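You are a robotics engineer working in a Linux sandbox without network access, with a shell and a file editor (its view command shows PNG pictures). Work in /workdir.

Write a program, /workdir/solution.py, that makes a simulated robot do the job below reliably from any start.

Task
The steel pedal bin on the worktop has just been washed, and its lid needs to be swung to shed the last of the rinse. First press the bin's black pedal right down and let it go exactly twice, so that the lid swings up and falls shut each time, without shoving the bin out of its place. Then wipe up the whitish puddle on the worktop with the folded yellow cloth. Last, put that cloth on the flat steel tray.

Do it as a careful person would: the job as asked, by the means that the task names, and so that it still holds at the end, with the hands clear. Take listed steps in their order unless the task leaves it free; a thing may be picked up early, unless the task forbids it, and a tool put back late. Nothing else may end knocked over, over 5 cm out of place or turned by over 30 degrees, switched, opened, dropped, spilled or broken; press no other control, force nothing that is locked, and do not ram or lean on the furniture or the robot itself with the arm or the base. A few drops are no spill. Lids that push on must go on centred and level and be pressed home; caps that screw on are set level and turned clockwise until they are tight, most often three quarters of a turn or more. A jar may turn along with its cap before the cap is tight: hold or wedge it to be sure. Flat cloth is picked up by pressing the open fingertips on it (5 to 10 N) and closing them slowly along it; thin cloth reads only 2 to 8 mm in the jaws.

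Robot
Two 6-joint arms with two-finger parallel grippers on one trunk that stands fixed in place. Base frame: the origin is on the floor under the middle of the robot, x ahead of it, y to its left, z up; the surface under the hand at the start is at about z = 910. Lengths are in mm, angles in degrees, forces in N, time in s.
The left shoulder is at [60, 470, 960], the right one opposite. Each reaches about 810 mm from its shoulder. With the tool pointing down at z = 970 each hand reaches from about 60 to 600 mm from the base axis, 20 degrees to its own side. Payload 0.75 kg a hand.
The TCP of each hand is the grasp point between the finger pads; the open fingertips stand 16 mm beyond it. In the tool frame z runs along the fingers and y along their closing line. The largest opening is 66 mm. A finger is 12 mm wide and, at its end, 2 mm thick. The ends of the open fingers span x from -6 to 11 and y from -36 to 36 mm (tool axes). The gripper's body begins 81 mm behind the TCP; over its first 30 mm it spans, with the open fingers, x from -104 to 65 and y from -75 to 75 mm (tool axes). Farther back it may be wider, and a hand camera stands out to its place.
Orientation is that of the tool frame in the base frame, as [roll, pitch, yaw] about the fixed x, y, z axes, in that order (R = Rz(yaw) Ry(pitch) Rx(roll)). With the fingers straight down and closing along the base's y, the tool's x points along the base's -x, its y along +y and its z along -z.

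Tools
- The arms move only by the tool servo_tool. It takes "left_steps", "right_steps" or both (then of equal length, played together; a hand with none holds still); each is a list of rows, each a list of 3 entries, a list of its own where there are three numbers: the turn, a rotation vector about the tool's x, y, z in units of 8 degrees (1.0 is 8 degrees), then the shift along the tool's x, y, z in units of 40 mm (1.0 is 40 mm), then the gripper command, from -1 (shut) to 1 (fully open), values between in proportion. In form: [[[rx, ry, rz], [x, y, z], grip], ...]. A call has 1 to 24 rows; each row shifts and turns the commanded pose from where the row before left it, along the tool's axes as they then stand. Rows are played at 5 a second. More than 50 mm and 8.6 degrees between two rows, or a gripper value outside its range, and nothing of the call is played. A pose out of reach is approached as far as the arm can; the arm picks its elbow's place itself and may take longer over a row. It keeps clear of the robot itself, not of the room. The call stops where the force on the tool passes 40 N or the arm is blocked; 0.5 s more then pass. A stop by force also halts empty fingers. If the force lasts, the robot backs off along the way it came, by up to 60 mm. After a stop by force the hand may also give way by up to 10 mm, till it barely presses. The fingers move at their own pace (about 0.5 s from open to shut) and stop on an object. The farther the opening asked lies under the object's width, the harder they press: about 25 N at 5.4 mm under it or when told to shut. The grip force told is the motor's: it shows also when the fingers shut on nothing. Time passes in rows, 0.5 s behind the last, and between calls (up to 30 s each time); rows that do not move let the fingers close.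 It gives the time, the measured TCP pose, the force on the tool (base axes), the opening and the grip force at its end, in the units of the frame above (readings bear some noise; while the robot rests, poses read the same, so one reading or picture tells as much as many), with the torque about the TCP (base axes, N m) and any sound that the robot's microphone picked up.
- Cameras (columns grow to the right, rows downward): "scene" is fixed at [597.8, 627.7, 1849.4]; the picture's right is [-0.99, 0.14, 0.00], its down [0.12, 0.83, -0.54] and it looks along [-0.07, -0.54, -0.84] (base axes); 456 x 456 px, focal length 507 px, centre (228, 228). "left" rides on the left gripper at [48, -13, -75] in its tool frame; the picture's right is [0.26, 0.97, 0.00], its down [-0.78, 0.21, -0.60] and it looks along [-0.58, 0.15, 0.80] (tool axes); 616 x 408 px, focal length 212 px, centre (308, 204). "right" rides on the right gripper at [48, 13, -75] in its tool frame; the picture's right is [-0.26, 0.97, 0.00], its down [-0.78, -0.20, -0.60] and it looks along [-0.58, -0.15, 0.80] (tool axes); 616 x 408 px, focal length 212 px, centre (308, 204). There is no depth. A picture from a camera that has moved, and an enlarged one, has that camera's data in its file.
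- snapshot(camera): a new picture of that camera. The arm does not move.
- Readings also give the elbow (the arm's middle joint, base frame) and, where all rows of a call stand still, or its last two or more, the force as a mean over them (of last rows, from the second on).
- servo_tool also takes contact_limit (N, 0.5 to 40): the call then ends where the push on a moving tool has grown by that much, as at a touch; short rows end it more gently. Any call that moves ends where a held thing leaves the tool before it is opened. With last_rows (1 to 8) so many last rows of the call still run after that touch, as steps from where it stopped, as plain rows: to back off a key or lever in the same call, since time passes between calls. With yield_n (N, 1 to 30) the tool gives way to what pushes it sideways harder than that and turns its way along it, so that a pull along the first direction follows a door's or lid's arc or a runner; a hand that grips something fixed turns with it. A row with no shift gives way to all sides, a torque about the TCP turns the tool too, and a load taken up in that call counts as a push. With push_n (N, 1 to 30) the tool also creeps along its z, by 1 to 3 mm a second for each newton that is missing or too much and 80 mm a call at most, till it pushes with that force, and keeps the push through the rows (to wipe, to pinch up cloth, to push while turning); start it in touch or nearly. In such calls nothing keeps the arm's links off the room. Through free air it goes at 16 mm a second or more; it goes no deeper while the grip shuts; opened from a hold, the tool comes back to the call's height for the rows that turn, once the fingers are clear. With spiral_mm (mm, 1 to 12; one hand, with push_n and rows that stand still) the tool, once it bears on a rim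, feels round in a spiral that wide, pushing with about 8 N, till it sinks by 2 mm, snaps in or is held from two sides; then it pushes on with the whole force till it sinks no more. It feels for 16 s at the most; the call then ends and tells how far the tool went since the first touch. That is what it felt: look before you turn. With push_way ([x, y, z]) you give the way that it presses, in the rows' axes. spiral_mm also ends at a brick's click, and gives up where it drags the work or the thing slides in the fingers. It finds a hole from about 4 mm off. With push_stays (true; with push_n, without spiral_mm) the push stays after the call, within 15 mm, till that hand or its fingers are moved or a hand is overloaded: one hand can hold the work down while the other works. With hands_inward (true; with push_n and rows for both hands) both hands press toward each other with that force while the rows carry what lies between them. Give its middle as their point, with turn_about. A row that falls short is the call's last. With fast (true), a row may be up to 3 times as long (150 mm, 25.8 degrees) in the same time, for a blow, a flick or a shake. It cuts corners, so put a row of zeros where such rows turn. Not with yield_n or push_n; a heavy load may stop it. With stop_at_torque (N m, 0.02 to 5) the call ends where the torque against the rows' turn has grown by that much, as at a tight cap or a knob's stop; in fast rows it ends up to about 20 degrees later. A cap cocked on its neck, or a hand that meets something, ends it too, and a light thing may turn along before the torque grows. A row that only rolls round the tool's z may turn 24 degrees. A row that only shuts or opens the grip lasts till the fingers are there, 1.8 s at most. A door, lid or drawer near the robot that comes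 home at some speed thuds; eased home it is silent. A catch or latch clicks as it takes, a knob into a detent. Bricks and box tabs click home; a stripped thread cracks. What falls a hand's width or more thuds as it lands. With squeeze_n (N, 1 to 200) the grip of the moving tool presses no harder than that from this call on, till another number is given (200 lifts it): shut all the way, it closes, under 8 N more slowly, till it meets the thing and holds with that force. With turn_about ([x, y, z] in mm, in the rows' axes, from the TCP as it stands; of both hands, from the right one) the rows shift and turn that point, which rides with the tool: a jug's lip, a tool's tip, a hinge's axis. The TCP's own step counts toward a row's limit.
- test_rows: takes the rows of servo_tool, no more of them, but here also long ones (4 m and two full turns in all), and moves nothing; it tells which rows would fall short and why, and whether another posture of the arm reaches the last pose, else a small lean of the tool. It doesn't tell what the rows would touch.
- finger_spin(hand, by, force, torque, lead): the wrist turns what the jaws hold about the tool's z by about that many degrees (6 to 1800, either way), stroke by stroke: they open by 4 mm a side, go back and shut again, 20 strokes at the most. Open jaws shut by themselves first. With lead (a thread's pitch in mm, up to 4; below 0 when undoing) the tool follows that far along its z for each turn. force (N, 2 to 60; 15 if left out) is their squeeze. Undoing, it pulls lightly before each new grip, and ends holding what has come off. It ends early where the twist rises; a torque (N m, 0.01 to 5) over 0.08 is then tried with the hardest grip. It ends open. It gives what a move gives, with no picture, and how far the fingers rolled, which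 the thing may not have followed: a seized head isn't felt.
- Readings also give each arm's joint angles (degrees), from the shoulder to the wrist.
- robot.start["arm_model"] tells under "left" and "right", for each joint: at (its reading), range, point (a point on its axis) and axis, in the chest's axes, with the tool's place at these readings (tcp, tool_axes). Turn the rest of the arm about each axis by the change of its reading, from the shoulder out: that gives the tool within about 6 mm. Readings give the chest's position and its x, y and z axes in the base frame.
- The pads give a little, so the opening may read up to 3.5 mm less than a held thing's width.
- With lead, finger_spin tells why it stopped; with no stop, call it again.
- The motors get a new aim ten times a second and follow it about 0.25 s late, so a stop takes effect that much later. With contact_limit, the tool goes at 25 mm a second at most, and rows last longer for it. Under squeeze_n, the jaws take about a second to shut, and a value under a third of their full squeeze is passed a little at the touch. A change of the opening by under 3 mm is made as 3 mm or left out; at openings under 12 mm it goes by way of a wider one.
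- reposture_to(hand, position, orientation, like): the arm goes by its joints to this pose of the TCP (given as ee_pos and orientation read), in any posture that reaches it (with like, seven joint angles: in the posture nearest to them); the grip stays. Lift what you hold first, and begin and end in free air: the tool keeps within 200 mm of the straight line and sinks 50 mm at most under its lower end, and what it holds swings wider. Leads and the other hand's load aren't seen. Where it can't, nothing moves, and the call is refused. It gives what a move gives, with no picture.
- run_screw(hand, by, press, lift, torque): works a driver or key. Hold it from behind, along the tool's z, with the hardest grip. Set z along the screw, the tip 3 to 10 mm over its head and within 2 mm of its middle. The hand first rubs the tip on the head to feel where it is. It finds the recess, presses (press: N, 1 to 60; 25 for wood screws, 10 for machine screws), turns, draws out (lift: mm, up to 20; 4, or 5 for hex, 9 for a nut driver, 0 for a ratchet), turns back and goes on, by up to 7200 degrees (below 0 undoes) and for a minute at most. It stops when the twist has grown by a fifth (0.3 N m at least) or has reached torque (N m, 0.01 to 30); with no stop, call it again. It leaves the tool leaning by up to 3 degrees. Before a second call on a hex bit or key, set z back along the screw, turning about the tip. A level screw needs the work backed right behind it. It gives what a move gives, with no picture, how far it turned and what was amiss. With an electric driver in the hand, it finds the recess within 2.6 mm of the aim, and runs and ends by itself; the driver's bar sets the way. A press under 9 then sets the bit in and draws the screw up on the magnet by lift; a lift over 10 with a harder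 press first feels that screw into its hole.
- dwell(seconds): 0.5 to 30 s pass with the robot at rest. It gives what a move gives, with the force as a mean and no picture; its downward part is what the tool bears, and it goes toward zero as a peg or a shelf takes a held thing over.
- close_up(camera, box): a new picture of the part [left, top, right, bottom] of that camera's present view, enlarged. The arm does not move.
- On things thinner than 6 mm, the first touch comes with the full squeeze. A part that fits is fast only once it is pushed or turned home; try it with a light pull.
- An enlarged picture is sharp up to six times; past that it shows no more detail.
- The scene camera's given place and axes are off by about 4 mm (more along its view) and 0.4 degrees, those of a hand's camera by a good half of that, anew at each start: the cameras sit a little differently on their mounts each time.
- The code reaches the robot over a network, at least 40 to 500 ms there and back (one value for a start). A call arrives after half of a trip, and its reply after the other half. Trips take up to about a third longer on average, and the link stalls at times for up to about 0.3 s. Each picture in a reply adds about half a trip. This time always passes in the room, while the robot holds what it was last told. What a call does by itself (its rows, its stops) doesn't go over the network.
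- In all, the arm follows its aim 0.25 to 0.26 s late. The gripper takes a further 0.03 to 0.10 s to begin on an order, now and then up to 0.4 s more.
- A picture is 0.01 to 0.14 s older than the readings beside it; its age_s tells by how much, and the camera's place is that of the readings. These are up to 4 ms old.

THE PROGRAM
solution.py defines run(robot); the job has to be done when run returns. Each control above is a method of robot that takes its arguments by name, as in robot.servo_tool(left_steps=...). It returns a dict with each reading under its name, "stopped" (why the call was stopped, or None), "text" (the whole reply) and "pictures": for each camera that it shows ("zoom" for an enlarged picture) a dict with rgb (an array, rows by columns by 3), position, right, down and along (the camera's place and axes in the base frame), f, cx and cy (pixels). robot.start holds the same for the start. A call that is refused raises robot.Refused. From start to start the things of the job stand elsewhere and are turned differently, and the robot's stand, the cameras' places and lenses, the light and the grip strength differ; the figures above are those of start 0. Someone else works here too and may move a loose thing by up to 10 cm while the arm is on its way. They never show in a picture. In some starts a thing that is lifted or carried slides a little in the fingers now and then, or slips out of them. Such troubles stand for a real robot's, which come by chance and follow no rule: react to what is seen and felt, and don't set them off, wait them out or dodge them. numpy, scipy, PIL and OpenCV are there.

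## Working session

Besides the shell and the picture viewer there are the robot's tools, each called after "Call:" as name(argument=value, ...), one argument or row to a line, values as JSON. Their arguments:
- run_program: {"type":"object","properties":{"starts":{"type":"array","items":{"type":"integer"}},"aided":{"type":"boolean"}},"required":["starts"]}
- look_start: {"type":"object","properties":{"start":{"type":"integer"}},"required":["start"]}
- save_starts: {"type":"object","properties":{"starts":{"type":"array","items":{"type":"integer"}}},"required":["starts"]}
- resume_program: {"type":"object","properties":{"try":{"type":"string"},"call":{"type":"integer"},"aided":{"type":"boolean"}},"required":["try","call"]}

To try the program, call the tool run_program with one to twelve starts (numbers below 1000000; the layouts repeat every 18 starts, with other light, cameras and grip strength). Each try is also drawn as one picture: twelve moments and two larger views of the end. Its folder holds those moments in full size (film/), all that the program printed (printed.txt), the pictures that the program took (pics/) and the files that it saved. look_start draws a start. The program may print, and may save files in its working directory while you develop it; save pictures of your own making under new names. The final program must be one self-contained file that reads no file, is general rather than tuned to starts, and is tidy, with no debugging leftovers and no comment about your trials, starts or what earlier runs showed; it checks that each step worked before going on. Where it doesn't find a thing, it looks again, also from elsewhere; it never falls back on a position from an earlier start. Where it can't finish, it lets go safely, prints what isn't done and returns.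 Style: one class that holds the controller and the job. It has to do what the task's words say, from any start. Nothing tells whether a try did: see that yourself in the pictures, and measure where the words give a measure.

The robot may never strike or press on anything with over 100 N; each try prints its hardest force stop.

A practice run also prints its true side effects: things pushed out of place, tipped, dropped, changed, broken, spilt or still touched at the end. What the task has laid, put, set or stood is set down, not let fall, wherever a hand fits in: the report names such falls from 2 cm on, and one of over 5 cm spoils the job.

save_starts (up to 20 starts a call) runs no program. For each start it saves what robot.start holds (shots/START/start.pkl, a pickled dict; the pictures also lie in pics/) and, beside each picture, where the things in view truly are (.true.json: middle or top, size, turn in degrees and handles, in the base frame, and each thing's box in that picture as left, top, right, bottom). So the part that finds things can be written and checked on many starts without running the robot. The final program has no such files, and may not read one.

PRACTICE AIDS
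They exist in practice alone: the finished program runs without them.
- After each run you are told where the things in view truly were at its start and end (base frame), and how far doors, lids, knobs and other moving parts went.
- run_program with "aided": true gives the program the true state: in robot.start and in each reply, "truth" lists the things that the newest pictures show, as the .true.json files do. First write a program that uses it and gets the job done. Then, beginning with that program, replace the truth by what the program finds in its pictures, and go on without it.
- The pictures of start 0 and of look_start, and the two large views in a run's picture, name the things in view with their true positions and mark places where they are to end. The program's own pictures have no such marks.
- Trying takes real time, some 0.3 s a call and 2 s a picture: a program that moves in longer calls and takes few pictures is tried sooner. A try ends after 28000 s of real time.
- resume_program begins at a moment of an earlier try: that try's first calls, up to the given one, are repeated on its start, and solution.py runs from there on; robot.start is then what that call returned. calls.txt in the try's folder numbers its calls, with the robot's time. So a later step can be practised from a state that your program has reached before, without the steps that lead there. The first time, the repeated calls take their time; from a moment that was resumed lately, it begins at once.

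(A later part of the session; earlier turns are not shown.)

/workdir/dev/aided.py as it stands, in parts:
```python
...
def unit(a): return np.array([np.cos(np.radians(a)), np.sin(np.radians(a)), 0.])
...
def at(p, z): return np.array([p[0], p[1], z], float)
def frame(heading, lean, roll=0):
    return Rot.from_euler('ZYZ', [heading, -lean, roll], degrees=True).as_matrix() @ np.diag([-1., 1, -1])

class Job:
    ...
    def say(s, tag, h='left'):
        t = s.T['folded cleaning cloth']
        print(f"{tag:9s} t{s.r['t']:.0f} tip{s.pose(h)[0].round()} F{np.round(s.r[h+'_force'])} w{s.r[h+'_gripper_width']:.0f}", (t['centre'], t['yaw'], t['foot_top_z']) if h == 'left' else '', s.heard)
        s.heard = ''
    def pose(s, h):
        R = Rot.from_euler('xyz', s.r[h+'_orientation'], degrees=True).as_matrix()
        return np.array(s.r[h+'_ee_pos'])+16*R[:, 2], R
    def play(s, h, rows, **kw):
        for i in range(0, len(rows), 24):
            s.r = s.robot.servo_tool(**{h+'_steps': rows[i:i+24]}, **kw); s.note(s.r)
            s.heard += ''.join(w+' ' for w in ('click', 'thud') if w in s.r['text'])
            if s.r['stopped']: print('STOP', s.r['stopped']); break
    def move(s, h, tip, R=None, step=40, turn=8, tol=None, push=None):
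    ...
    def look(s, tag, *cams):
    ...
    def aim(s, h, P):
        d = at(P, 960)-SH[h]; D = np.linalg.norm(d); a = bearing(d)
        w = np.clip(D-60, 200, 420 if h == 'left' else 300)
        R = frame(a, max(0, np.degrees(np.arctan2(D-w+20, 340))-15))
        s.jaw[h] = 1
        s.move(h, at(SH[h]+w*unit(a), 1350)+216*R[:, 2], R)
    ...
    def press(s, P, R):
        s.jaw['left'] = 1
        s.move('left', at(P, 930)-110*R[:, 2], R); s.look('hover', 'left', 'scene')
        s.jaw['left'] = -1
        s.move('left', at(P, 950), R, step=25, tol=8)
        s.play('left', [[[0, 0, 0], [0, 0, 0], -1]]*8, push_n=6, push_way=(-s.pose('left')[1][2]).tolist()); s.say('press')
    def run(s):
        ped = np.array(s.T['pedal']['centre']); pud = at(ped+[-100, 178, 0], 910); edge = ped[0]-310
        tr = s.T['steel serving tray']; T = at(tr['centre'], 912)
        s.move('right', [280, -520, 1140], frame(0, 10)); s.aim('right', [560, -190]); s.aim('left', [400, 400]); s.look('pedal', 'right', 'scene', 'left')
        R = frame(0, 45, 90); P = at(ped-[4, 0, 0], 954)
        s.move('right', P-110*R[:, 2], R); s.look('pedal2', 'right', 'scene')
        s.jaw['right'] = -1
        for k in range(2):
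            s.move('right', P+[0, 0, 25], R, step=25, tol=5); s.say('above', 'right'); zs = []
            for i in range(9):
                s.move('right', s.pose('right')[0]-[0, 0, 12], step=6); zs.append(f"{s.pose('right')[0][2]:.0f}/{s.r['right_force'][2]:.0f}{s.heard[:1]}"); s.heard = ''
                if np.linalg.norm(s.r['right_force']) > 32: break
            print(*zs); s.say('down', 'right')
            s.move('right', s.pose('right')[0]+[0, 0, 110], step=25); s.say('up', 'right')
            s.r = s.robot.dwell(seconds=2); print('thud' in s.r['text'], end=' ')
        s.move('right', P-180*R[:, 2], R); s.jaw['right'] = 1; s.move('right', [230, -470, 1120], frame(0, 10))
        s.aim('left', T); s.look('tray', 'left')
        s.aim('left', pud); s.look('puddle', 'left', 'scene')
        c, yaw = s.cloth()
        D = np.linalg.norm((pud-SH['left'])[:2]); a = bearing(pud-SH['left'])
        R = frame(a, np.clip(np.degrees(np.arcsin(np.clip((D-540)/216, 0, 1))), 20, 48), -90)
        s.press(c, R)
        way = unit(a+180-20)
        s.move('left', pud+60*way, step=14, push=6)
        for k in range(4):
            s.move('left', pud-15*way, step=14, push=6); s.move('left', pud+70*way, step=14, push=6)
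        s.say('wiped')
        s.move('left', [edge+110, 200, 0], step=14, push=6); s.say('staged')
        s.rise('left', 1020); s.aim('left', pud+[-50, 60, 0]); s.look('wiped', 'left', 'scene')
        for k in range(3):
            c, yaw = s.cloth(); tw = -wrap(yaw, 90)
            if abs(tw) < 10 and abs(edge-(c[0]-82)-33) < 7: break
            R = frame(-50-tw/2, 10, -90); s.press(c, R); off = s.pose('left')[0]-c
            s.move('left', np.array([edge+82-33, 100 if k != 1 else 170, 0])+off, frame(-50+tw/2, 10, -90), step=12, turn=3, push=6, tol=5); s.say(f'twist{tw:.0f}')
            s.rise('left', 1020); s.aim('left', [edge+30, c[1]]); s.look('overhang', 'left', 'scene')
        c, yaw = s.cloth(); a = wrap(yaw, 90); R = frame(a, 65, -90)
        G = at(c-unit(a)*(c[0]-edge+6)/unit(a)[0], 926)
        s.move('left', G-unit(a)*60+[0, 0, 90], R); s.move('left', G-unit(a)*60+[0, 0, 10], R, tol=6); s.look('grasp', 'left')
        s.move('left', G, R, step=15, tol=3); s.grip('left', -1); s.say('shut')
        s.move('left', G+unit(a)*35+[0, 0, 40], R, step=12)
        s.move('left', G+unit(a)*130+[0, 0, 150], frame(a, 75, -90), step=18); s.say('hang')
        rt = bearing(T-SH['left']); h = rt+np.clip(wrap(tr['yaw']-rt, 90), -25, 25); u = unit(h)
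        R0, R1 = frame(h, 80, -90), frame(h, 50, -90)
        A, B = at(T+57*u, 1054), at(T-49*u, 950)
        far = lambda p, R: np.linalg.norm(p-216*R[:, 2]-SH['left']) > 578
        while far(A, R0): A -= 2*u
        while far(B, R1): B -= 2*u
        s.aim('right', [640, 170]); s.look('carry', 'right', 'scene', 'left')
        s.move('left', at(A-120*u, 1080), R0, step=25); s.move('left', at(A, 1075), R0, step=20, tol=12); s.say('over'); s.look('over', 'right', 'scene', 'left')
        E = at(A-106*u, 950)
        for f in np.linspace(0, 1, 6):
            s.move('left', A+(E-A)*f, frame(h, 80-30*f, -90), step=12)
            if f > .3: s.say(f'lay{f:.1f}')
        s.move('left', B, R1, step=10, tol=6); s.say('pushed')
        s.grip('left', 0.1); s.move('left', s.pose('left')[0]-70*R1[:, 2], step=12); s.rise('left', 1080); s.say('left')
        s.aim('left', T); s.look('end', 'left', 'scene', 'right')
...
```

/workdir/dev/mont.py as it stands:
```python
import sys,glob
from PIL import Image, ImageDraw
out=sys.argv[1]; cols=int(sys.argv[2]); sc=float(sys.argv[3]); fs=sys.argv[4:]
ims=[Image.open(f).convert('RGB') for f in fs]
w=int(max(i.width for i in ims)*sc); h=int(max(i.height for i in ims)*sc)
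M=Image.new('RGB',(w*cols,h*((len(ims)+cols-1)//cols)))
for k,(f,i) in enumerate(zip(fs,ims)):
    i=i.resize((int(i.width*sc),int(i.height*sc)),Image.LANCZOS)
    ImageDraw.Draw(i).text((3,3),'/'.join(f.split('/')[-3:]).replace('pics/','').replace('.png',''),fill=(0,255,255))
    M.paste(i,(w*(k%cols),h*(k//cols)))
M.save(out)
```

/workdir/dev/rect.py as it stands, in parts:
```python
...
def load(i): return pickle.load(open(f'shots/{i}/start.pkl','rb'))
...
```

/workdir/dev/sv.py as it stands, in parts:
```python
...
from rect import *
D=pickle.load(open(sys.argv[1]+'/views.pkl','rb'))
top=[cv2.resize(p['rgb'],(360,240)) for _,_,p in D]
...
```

View /workdir/runs/016_start26/film.png

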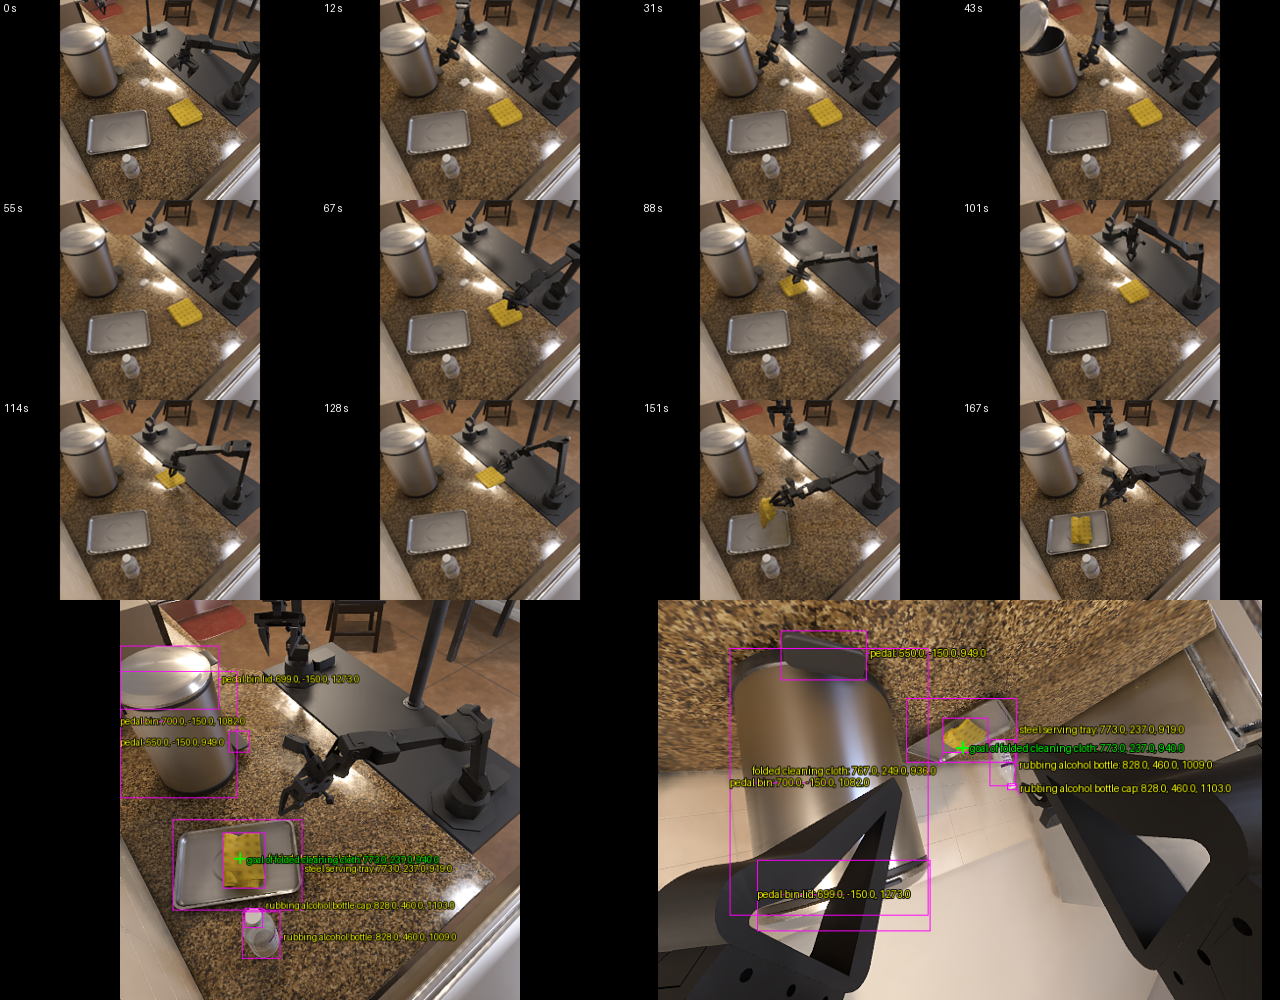

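```bash
cd /workdir && cat runs/003_start0/printed.txt | cut -c1-60 | sed -n 30,64p | paste - - | cut -c1-100; python3 dev/mont.py t.png 3 0.9 runs/003_start0/pics/034_scene.png runs/016_start26/film/*43* 2>&1 | tail -1; ls runs/016_start26/film
```

```text
down [ 531.7 -150.   934.3] t 23.4 [535.7, -148.8, 961.8] [1	       2.2 23.2
down [ 531.7 -150.   930.3] t 24.5 [536.1, -148.6, 953.8] [1	     ['heard: click']
       4.1 42.6	down [ 531.7 -150.   926.3] t 25.6 [536.5, -149.0, 944.7] [1
       6.2 None	down [ 531.7 -150.   922.3] t 26.6 [536.7, -148.9, 943.1] [1
       6.5 None	down [ 531.7 -150.   918.3] t 27.6 [536.8, -148.8, 942.9] [1
       6.5 None	down [ 531.7 -150.   914.3] t 28.7 [536.8, -148.8, 942.6] [1
       6.5 None	down [ 531.7 -150.   910.3] t 29.8 [536.8, -148.6, 942.5] [1
       6.5 None	down [ 531.7 -150.   906.3] t 30.9 [537.3, -148.3, 942.4] [1
       6.5 None	down [ 531.7 -150.   902.3] t 32.0 [537.3, -148.3, 942.2] [1
       6.5 None	[{'name': 'pedal', 'centre': [552.0, -150.0, 921.0], 'handle
go [ 537.3 -148.3 1022.2] t 35.1 [530.0, -152.8, 955.0] [-17	: [44.2, 23.9, 0.0, 84.8, -44.5, 46.0, 
right_elbow: [186.0, -347.0, 1210.2]	chest position: [-0.1, -0.2, 959.9]
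chest axes: [[1.0, 0.0, 0.0002], [0.0, 1.0, 0.0], [-0.0002, 	heard: thud
0	right_joint angles: [44.2, 23.9, 0.0, 84.8, -44.5, 46.1, 68.
right_elbow: [186.0, -347.0, 1210.2]	chest position: [0.1, -0.2, 959.9]
chest axes: [[1.0, 0.0, 0.0], [0.0, 1.0, 0.0], [0.0, 0.0, 1.	9
right_joint angles: [44.2, 23.9, 0.0, 84.8, -44.4, 46.1, 68.	right_elbow: [186.0, -347.0, 1210.2]
chest position: [0.1, -0.2, 959.9]	
00_0s.png
01_12s.png
02_31s.png
03_43s.png
04_55s.png
05_67s.png
06_88s.png
07_101s.png
08_114s.png
09_128s.png
10_151s.png
11_167s.png
```

```bash
cd /workdir && python3 dev/mont.py t.png 4 0.8 runs/003_start0/pics/034_scene.png runs/003_start0/pics/033_right.png runs/016_start26/film/03_43s.png shots/16/pics/000_scene.png; grep -n "pedal bin lid" runs/003_start0/printed.txt | cut -c1-900
```

```text
66:[{'name': 'pedal', 'centre': [550.0, -150.0, 949.0], 'handles': [[547.0, -150.0, 954.0]], 'moves': 'turns', 'axis': [0.0, -1.0, 0.0], 'pivot': [795.0, -150.0, 946.0], 'now': 0.0, 'shut_open': [0.0, 6.0]}, {'name': 'folded cleaning cloth', 'centre': [476.0, 197.0, 920.0], 'size': [161.0, 168.0, 20.0], 'yaw': -95.0, 'tilt': 0, 'foot_top_z': [909.0, 931.0]}, {'name': 'steel serving tray', 'centre': [747.0, 191.0, 919.0], 'size': [220.0, 320.0, 18.0], 'yaw': -169.0, 'tilt': 0, 'foot_top_z': [910.0, 928.0]}, {'name': 'pedal bin', 'centre': [700.0, -150.0, 1082.0], 'size': [250.0, 250.0, 345.0], 'yaw': -90.0, 'tilt': 0, 'foot_top_z': [910.0, 1255.0]}, {'name': 'gadget drawer', 'centre': [453.0, -170.0, 757.0], 'handles': [[245.0, -170.0, 772.0]], 'moves': 'slides', 'axis': [-1.0, 0.0, 0.0], 'now': 0.0, 'shut_open': [0.0, 360.0]}, {'name': 'pedal bin lid', 'centre': [699.0, -150.0, 1273.0], 
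119:[{'name': 'pedal', 'centre': [550.0, -150.0, 949.0], 'handles': [[547.0, -150.0, 954.0]], 'moves': 'turns', 'axis': [0.0, -1.0, 0.0], 'pivot': [795.0, -150.0, 946.0], 'now': -0.0, 'shut_open': [0.0, 6.0]}, {'name': 'folded cleaning cloth', 'centre': [492.0, 213.0, 920.0], 'size': [161.0, 168.0, 20.0], 'yaw': -96.0, 'tilt': 0, 'foot_top_z': [909.0, 931.0]}, {'name': 'steel serving tray', 'centre': [747.0, 191.0, 919.0], 'size': [220.0, 320.0, 18.0], 'yaw': -169.0, 'tilt': 0, 'foot_top_z': [910.0, 928.0]}, {'name': 'pedal bin', 'centre': [700.0, -150.0, 1082.0], 'size': [250.0, 250.0, 345.0], 'yaw': -90.0, 'tilt': 0, 'foot_top_z': [910.0, 1255.0]}, {'name': 'pedal bin lid', 'centre': [699.0, -150.0, 1273.0], 'handles': [[563.0, -150.0, 1261.0]], 'moves': 'turns', 'axis': [0.0, 1.0, 0.0], 'pivot': [825.0, -150.0, 1259.0], 'now': -0.0, 'shut_open': [0.0, 94.0]}]
121:[{'name': 'pedal', 'centre': [550.0, -150.0, 949.0], 'handles': [[547.0, -150.0, 954.0]], 'moves': 'turns', 'axis': [0.0, -1.0, 0.0], 'pivot': [795.0, -150.0, 946.0], 'now': -0.0, 'shut_open': [0.0, 6.0]}, {'name': 'folded cleaning cloth', 'centre': [492.0, 213.0, 920.0], 'size': [161.0, 168.0, 20.0], 'yaw': -96.0, 'tilt': 0, 'foot_top_z': [909.0, 931.0]}, {'name': 'steel serving tray', 'centre': [747.0, 191.0, 919.0], 'size': [220.0, 320.0, 18.0], 'yaw': -169.0, 'tilt': 0, 'foot_top_z': [910.0, 928.0]}, {'name': 'pedal bin', 'centre': [700.0, -150.0, 1082.0], 'size': [250.0, 250.0, 345.0], 'yaw': -90.0, 'tilt': 0, 'foot_top_z': [910.0, 1255.0]}, {'name': 'pedal bin lid', 'centre': [699.0, -150.0, 1273.0], 'handles': [[563.0, -150.0, 1261.0]], 'moves': 'turns', 'axis': [0.0, 1.0, 0.0], 'pivot': [825.0, -150.0, 1259.0], 'now': -0.0, 'shut_open': [0.0, 94.0]}]
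123:[{'name': 'pedal', 'centre': [550.0, -150.0, 949.0], 'handles': [[547.0, -150.0, 954.0]], 'moves': 'turns', 'axis': [0.0, -1.0, 0.0], 'pivot': [795.0, -150.0, 946.0], 'now': -0.0, 'shut_open': [0.0, 6.0]}, {'name': 'folded cleaning cloth', 'centre': [492.0, 213.0, 920.0], 'size': [161.0, 168.0, 20.0], 'yaw': -96.0, 'tilt': 0, 'foot_top_z': [909.0, 931.0]}, {'name': 'steel serving tray', 'centre': [747.0, 191.0, 919.0], 'size': [220.0, 320.0, 18.0], 'yaw': -169.0, 'tilt': 0, 'foot_top_z': [910.0, 928.0]}, {'name': 'pedal bin', 'centre': [700.0, -150.0, 1082.0], 'size': [250.0, 250.0, 345.0], 'yaw': -90.0, 'tilt': 0, 'foot_top_z': [910.0, 1255.0]}, {'name': 'pedal bin lid', 'centre': [699.0, -150.0, 1273.0], 'handles': [[563.0, -150.0, 1261.0]], 'moves': 'turns', 'axis': [0.0, 1.0, 0.0], 'pivot': [825.0, -150.0, 1259.0], 'now': -0.0, 'shut_open': [0.0, 94.0]}]
```

View /workdir/t.png

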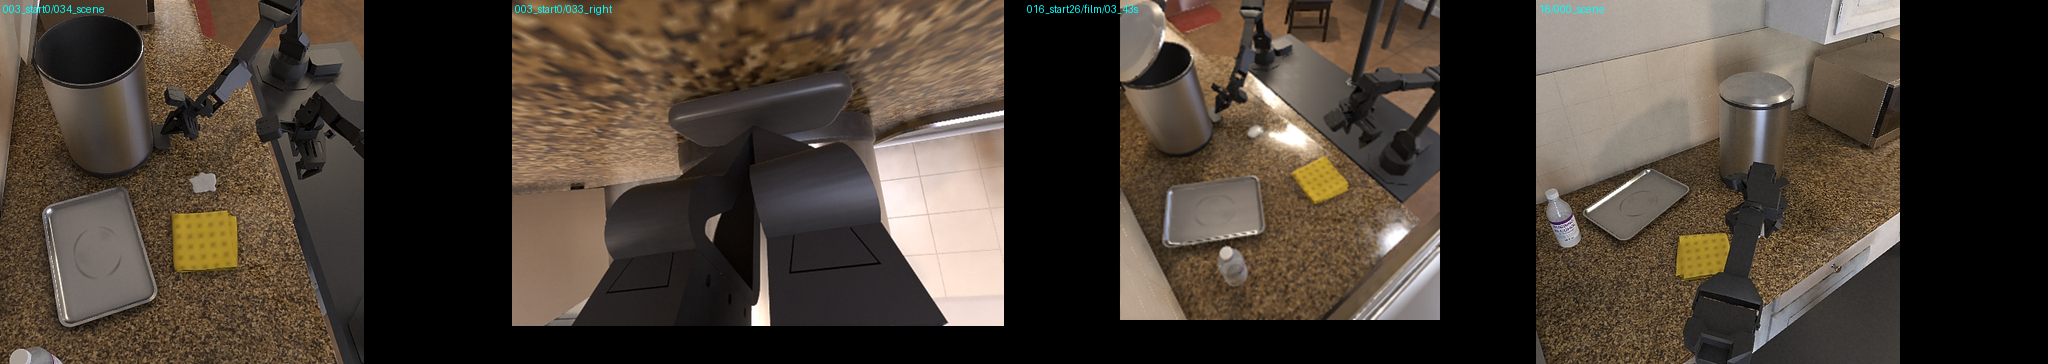

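```bash
cd /workdir && python3 - <<'EOF'
s=open('dev/aided.py').read()
s=s.replace("""            s.move('right', P+[0, 0, 25], R, step=25, tol=5); s.say('above', 'right'); zs = []
            for i in range(9):
                s.move('right', s.pose('right')[0]-[0, 0, 12], step=6); zs.append(f"{s.pose('right')[0][2]:.0f}/{s.r['right_force'][2]:.0f}{s.heard[:1]}"); s.heard = ''
                if np.linalg.norm(s.r['right_force']) > 32: break
            print(*zs); s.say('down', 'right')
            s.move('right', s.pose('right')[0]+[0, 0, 110], step=25); s.say('up', 'right')
            s.r = s.robot.dwell(seconds=2); print('thud' in s.r['text'], end=' ')
""","""            s.move('right', P+[0, 0, 20], R, step=25, tol=6); zs = []; sunk = 0
            for i in range(14):
                t = s.pose('right')[0]; d = 15 if t[2] > 945 else 8; sunk += d
                s.move('right', at(t+.5*(P-t), t[2]-d), R, step=8); zs.append(f"{s.pose('right')[0][2]:.0f}/{s.r['right_force'][2]:.0f}{s.heard[:1]}"); s.heard = ''
                if t[2] < 942 and t[2]-s.pose('right')[0][2] < 1.5: break
            print(*zs); s.say('down', 'right'); s.look('open', 'scene')
            s.move('right', s.pose('right')[0]+[0, 0, sunk+15], step=25)
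            s.r = s.robot.dwell(seconds=2); s.heard += str('thud' in s.r['text']); s.say('up', 'right')
""")
s=s.replace("G+unit(a)*130+[0, 0, 150], frame(a, 75, -90), step=18)","G+unit(a)*130+[0, 0, 165], frame(a, 50, -90), step=18)")
s=s.replace("R0, R1 = frame(h, 80, -90)","R0, R1 = frame(h, 70, -90)").replace("at(T+57*u, 1054), at(T-49*u, 950)","at(T+64*u, 1062), at(T-49*u, 952)")
s=s.replace("s.move('left', at(A-120*u, 1080), R0, step=25);","s.move('left', at(A-150*u, 1090), R1, step=25); s.say('near');")
s=s.replace("E = at(A-106*u, 950)","E = at(A-113*u, 958)").replace("80-30*f","70-20*f").replace("if f > .3: s.say","s.say")
s=s.replace("if h == 'left' else '', s.heard)","if h == 'left' else '', np.round(s.r[h+'_joint angles'][3:]) if tag[:3] in 'han nea ove lay pus' else '', s.heard)")
s=s.replace("        s.move('left', at(A-150","        print('A', A.round(), 'B', B.round(), round(h))\n        s.move('left', at(A-150")
open('dev/aided.py','w').write(s)
EOF
cp dev/aided.py solution.py
```

```text
(no output)
```

Call:
run_program(
  starts=[24],
  aided=true,
)

```text
start 24: the program ran to its end; ended at 156 s after 105 calls; force stops 0; side effects: none; picture: runs/017_start24/film.png
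truly, at the start (base frame, mm): pedal middle [600.0, -300.0, 949.0], turned to -0.0 degrees (shut 0.0, open 6.0); folded cleaning cloth middle [391.0, 216.0, 920.0], turned 24.0 degrees; steel serving tray middle [726.0, 161.0, 919.0], turned -24.0 degrees; microwave door middle [577.0, -1064.0, 1064.0], turned to 0.0 degrees (shut 0.0, open 100.0); towel drawer middle [503.0, 250.0, 757.0], slid to 0.0 (shut 0.0, open 360.0)
truly, at the end (base frame, mm): pedal middle [600.0, -300.0, 949.0], turned to -0.0 degrees (shut 0.0, open 6.0); folded cleaning cloth middle [726.0, 150.0, 924.0], turned -28.0 degrees; steel serving tray middle [726.0, 161.0, 919.0], turned -24.0 degrees; rubbing alcohol bottle cap middle [810.0, 472.0, 1103.0], turned -95.0 degrees; rubbing alcohol bottle middle [810.0, 472.0, 1009.0], turned -95.0 degrees; pedal bin lid middle [749.0, -300.0, 1273.0], turned to -0.0 degrees (shut 0.0, open 94.0); towel drawer middle [503.0, 250.0, 757.0], slid to 0.0 (shut 0.0, open 360.0)
truly, parts that move: pedal turns from 0 (shut) to 6 (open) degrees: -0 at the start, -0 to 6.5 on the way, -0 at the end; microwave door turns from 0 (shut) to 100 (open) degrees: 0 at the start, 0 to 0 on the way, 0 at the end; towel drawer slides from 0 (shut) to 360 (open) mm: 0 at the start, 0 to 0 on the way, 0 at the end; pedal bin lid turns from 0 (shut) to 94 (open) degrees: -0 at the start, -0 to 43.6 on the way, -0 at the end; gadget drawer slides from 0 (shut) to 360 (open) mm: 0 at the start, 0 to 0 on the way, 0 at the end
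968/7 954/5 954/15 952/19 941/18 926/16c 925/28
down      t22 tip[ 597. -299.  925.] F[ 1.  4. 28.] w0   
up        t27 tip[ 591. -301.  972.] F[ 0.  1. -8.] w0   True
973/4 967/3 954/7 954/14 953/20 942/15 926/18c 925/25
down      t37 tip[ 598. -300.  925.] F[ 6.  4. 25.] w0   
up        t42 tip[ 594. -298.  989.] F[ 1. -0. -8.] w0   True
press     t61 tip[397. 212. 940.] F[2. 2. 6.] w0 ([391.0, 216.0, 920.0], 24.0, [909.0, 931.0])  
wiped     t82 tip[476. -64. 930.] F[ 13. -19.  14.] w0 ([444.0, 25.0, 920.0], 25.0, [909.0, 931.0])  
staged    t86 tip[417. 158. 930.] F[ 9. -9.  4.] w0 ([387.0, 236.0, 920.0], 23.0, [909.0, 931.0])  
press     t102 tip[386. 239. 931.] F[ 6. -4. 20.] w0 ([385.0, 239.0, 920.0], 23.0, [909.0, 932.0])  
twist-23  t106 tip[343. 100. 931.] F[-6. 13. 10.] w0 ([343.0, 102.0, 920.0], 0.0, [909.0, 932.0])  
shut      t121 tip[284. 101. 924.] F[-2.  5.  5.] w23 ([346.0, 99.0, 924.0], -1.0, [906.0, 941.0])  
hang      t125 tip[ 414.  104. 1097.] F[-7. 11. -9.] w21 ([427.0, 89.0, 1037.0], -19.0, [953.0, 1121.0]) [ 82. -46.  67. -16.] 
A [ 742.  154. 1062.] B [681. 181. 952.] -24
near      t132 tip[ 604.  215. 1092.] F[-16.   7.  -7.] w21 ([613.0, 196.0, 1032.0], -41.0, [949.0, 1116.0]) [ 75.  -1.  40. -88.] 
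over      t134 tip[ 745.  153. 1074.] F[-31.  14.  -8.] w21 ([767.0, 130.0, 1017.0], -33.0, [943.0, 1090.0]) [ 42.  -3.  24. -87.] 
lay0.0    t137 tip[ 747.  155. 1053.] F[21. -9.  5.] w21 ([768.0, 134.0, 995.0], -32.0, [921.0, 1069.0]) [ 45.  -5.  21. -86.] 
lay0.2    t138 tip[ 723.  164. 1026.] F[ 29. -13.   2.] w21 ([751.0, 141.0, 969.0], -32.0, [896.0, 1041.0]) [ 57.  -4.  18. -86.] 
lay0.4    t139 tip[ 701.  171. 1021.] F[ 24. -10.  -1.] w21 ([732.0, 147.0, 966.0], -33.0, [895.0, 1038.0]) [ 65.  -3.  18. -87.] 
lay0.6    t141 tip[ 681.  180. 1001.] F[ 23. -11.  -1.] w21 ([720.0, 151.0, 957.0], -29.0, [896.0, 1019.0]) [ 71.  -4.  19. -86.] 
lay0.8    t142 tip[660. 190. 979.] F[ 22. -12.  -2.] w21 ([702.0, 157.0, 953.0], -29.0, [907.0, 999.0]) [ 77.  -4.  19. -86.] 
lay1.0    t143 tip[639. 199. 960.] F[ 19. -10.  -3.] w21 ([679.0, 169.0, 945.0], -29.0, [904.0, 986.0]) [ 82.  -3.  20. -86.] 
pushed    t146 tip[682. 180. 953.] F[-24.  10.  -2.] w21 ([723.0, 150.0, 941.0], -28.0, [903.0, 980.0]) [ 66.  -2.  27. -88.] 
left      t152 tip[ 635.  205. 1073.] F[-1.  1. -9.] w36 ([726.0, 150.0, 924.0], -28.0, [913.0, 935.0])
```

```bash
cd /workdir && cat > dev/vw.py <<'EOF'
import pickle,sys,cv2,numpy as np
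L=pickle.load(open(sys.argv[1]+'/views.pkl','rb')); sc=float(sys.argv[2]); cols=int(sys.argv[3]); want=sys.argv[4:]
ims=[]
for k,(tag,V,T) in enumerate(L):
    for v in V:
        if want and tag not in want and tag+':'+v['camera'] not in want: continue
        im=np.zeros((456,616,3),np.uint8); h,w=v['rgb'].shape[:2]; im[:h,:w]=v['rgb'][:456,:616]
        im=cv2.resize(im,None,fx=sc,fy=sc,interpolation=cv2.INTER_AREA); cv2.putText(im,f'{k} {tag} {v["camera"]}',(2,14),0,.5,(0,255,255),1); ims.append(im)
ims+=[ims[0]*0]*(-len(ims)%cols)
cv2.imwrite('t.png',np.vstack([np.hstack(ims[k:k+cols]) for k in range(0,len(ims),cols)])[...,::-1])
EOF
python3 dev/vw.py runs/017_start24 0.5 6; python3 - <<'EOF'
import pickle
L=pickle.load(open('/workdir/runs/017_start24/views.pkl','rb'))
for tag,V,T in L:
    if tag=='open': print(T.get('pedal bin lid'))
EOF
```

```text
{'name': 'pedal bin lid', 'centre': [774.0, -300.0, 1336.0], 'handles': [[652.0, -300.0, 1396.0]], 'moves': 'turns', 'axis': [0.0, 1.0, 0.0], 'pivot': [875.0, -300.0, 1259.0], 'now': 31.2, 'shut_open': [0.0, 94.0]}
{'name': 'pedal bin lid', 'centre': [772.0, -300.0, 1333.0], 'handles': [[647.0, -300.0, 1389.0]], 'moves': 'turns', 'axis': [0.0, 1.0, 0.0], 'pivot': [875.0, -300.0, 1259.0], 'now': 29.3, 'shut_open': [0.0, 94.0]}
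```

View /workdir/t.png

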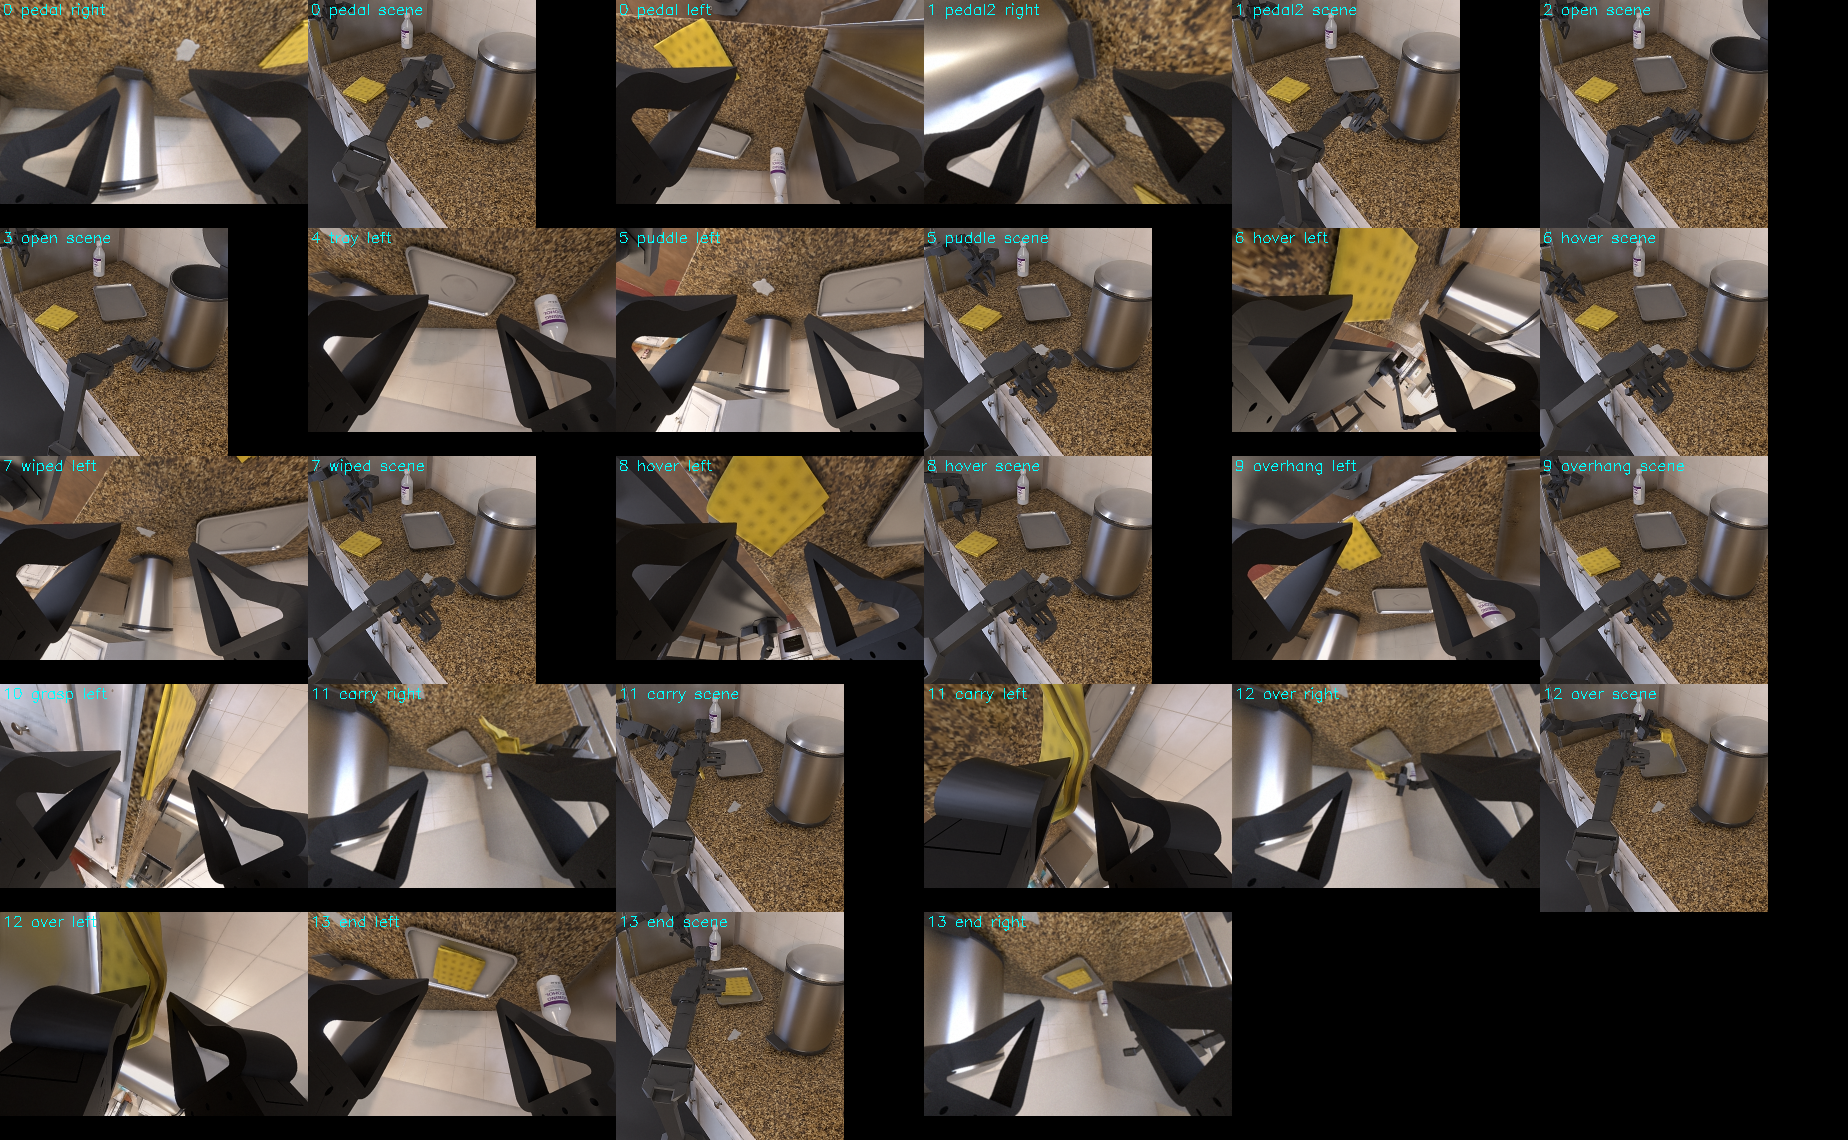

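```bash
cd /workdir && python3 - <<'EOF'
s=open('dev/aided.py').read()
s=s.replace("""        s.play('left', [[[0, 0, 0], [0, 0, 0], -1]]*8, push_n=6, push_way=(-s.pose('left')[1][2]).tolist()); s.say('press')
""","""        for k in range(6):
            z = s.pose('left')[0][2]
            s.play('left', [[[0, 0, 0], [0, 0, 0], -1]]*5, push_n=8, push_way=(-s.pose('left')[1][2]).tolist())
            if z < 941 and z-s.pose('left')[0][2] < 1: break
        s.say(f'press{k}')
""").replace("push=6","push=7")
s=s.replace("s.aim('left', [edge+30, c[1]])","s.aim('left', [edge+40, s.pose('left')[0][1]])")
s=s.replace("s.move('right', [230, -470, 1120], frame(0, 10))","s.aim('right', [640, 200])")
s=s.replace("s.aim('right', [640, 170]); s.look('carry', 'right', 'scene', 'left')","")
s=s.replace("s.say('near');","s.look('carry', 'right', 'scene');").replace("; s.look('over', 'right', 'scene', 'left')","")
s=s.replace("; s.say('down', 'right'); s.look('open', 'scene')","").replace("s.say('up', 'right')","print(s.pose('right')[0].round(), s.heard); s.heard = ''")
s=s.replace("print(*zs)","print(*zs, end=' ')").replace("            s.say(f'lay{f:.1f}')\n","").replace("s.say('staged')","").replace("; s.say('hang')","").replace("; s.say('over')","").replace("s.look('grasp', 'left')","")
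s=s.replace("s.look('wiped', 'left', 'scene')","s.look('wiped', 'left', 'scene', 'right')").replace("s.look('puddle', 'left', 'scene')","s.look('puddle', 'left', 'scene', 'right')")
s=s.replace("        print('A', A.round(), 'B', B.round(), round(h))\n","").replace("np.round(s.r[h+'_joint angles'][3:]) if tag[:3] in 'han nea ove lay pus' else '', ","")
open('dev/aided.py','w').write(s)
EOF
cp dev/aided.py solution.py
```

```text
(no output)
```

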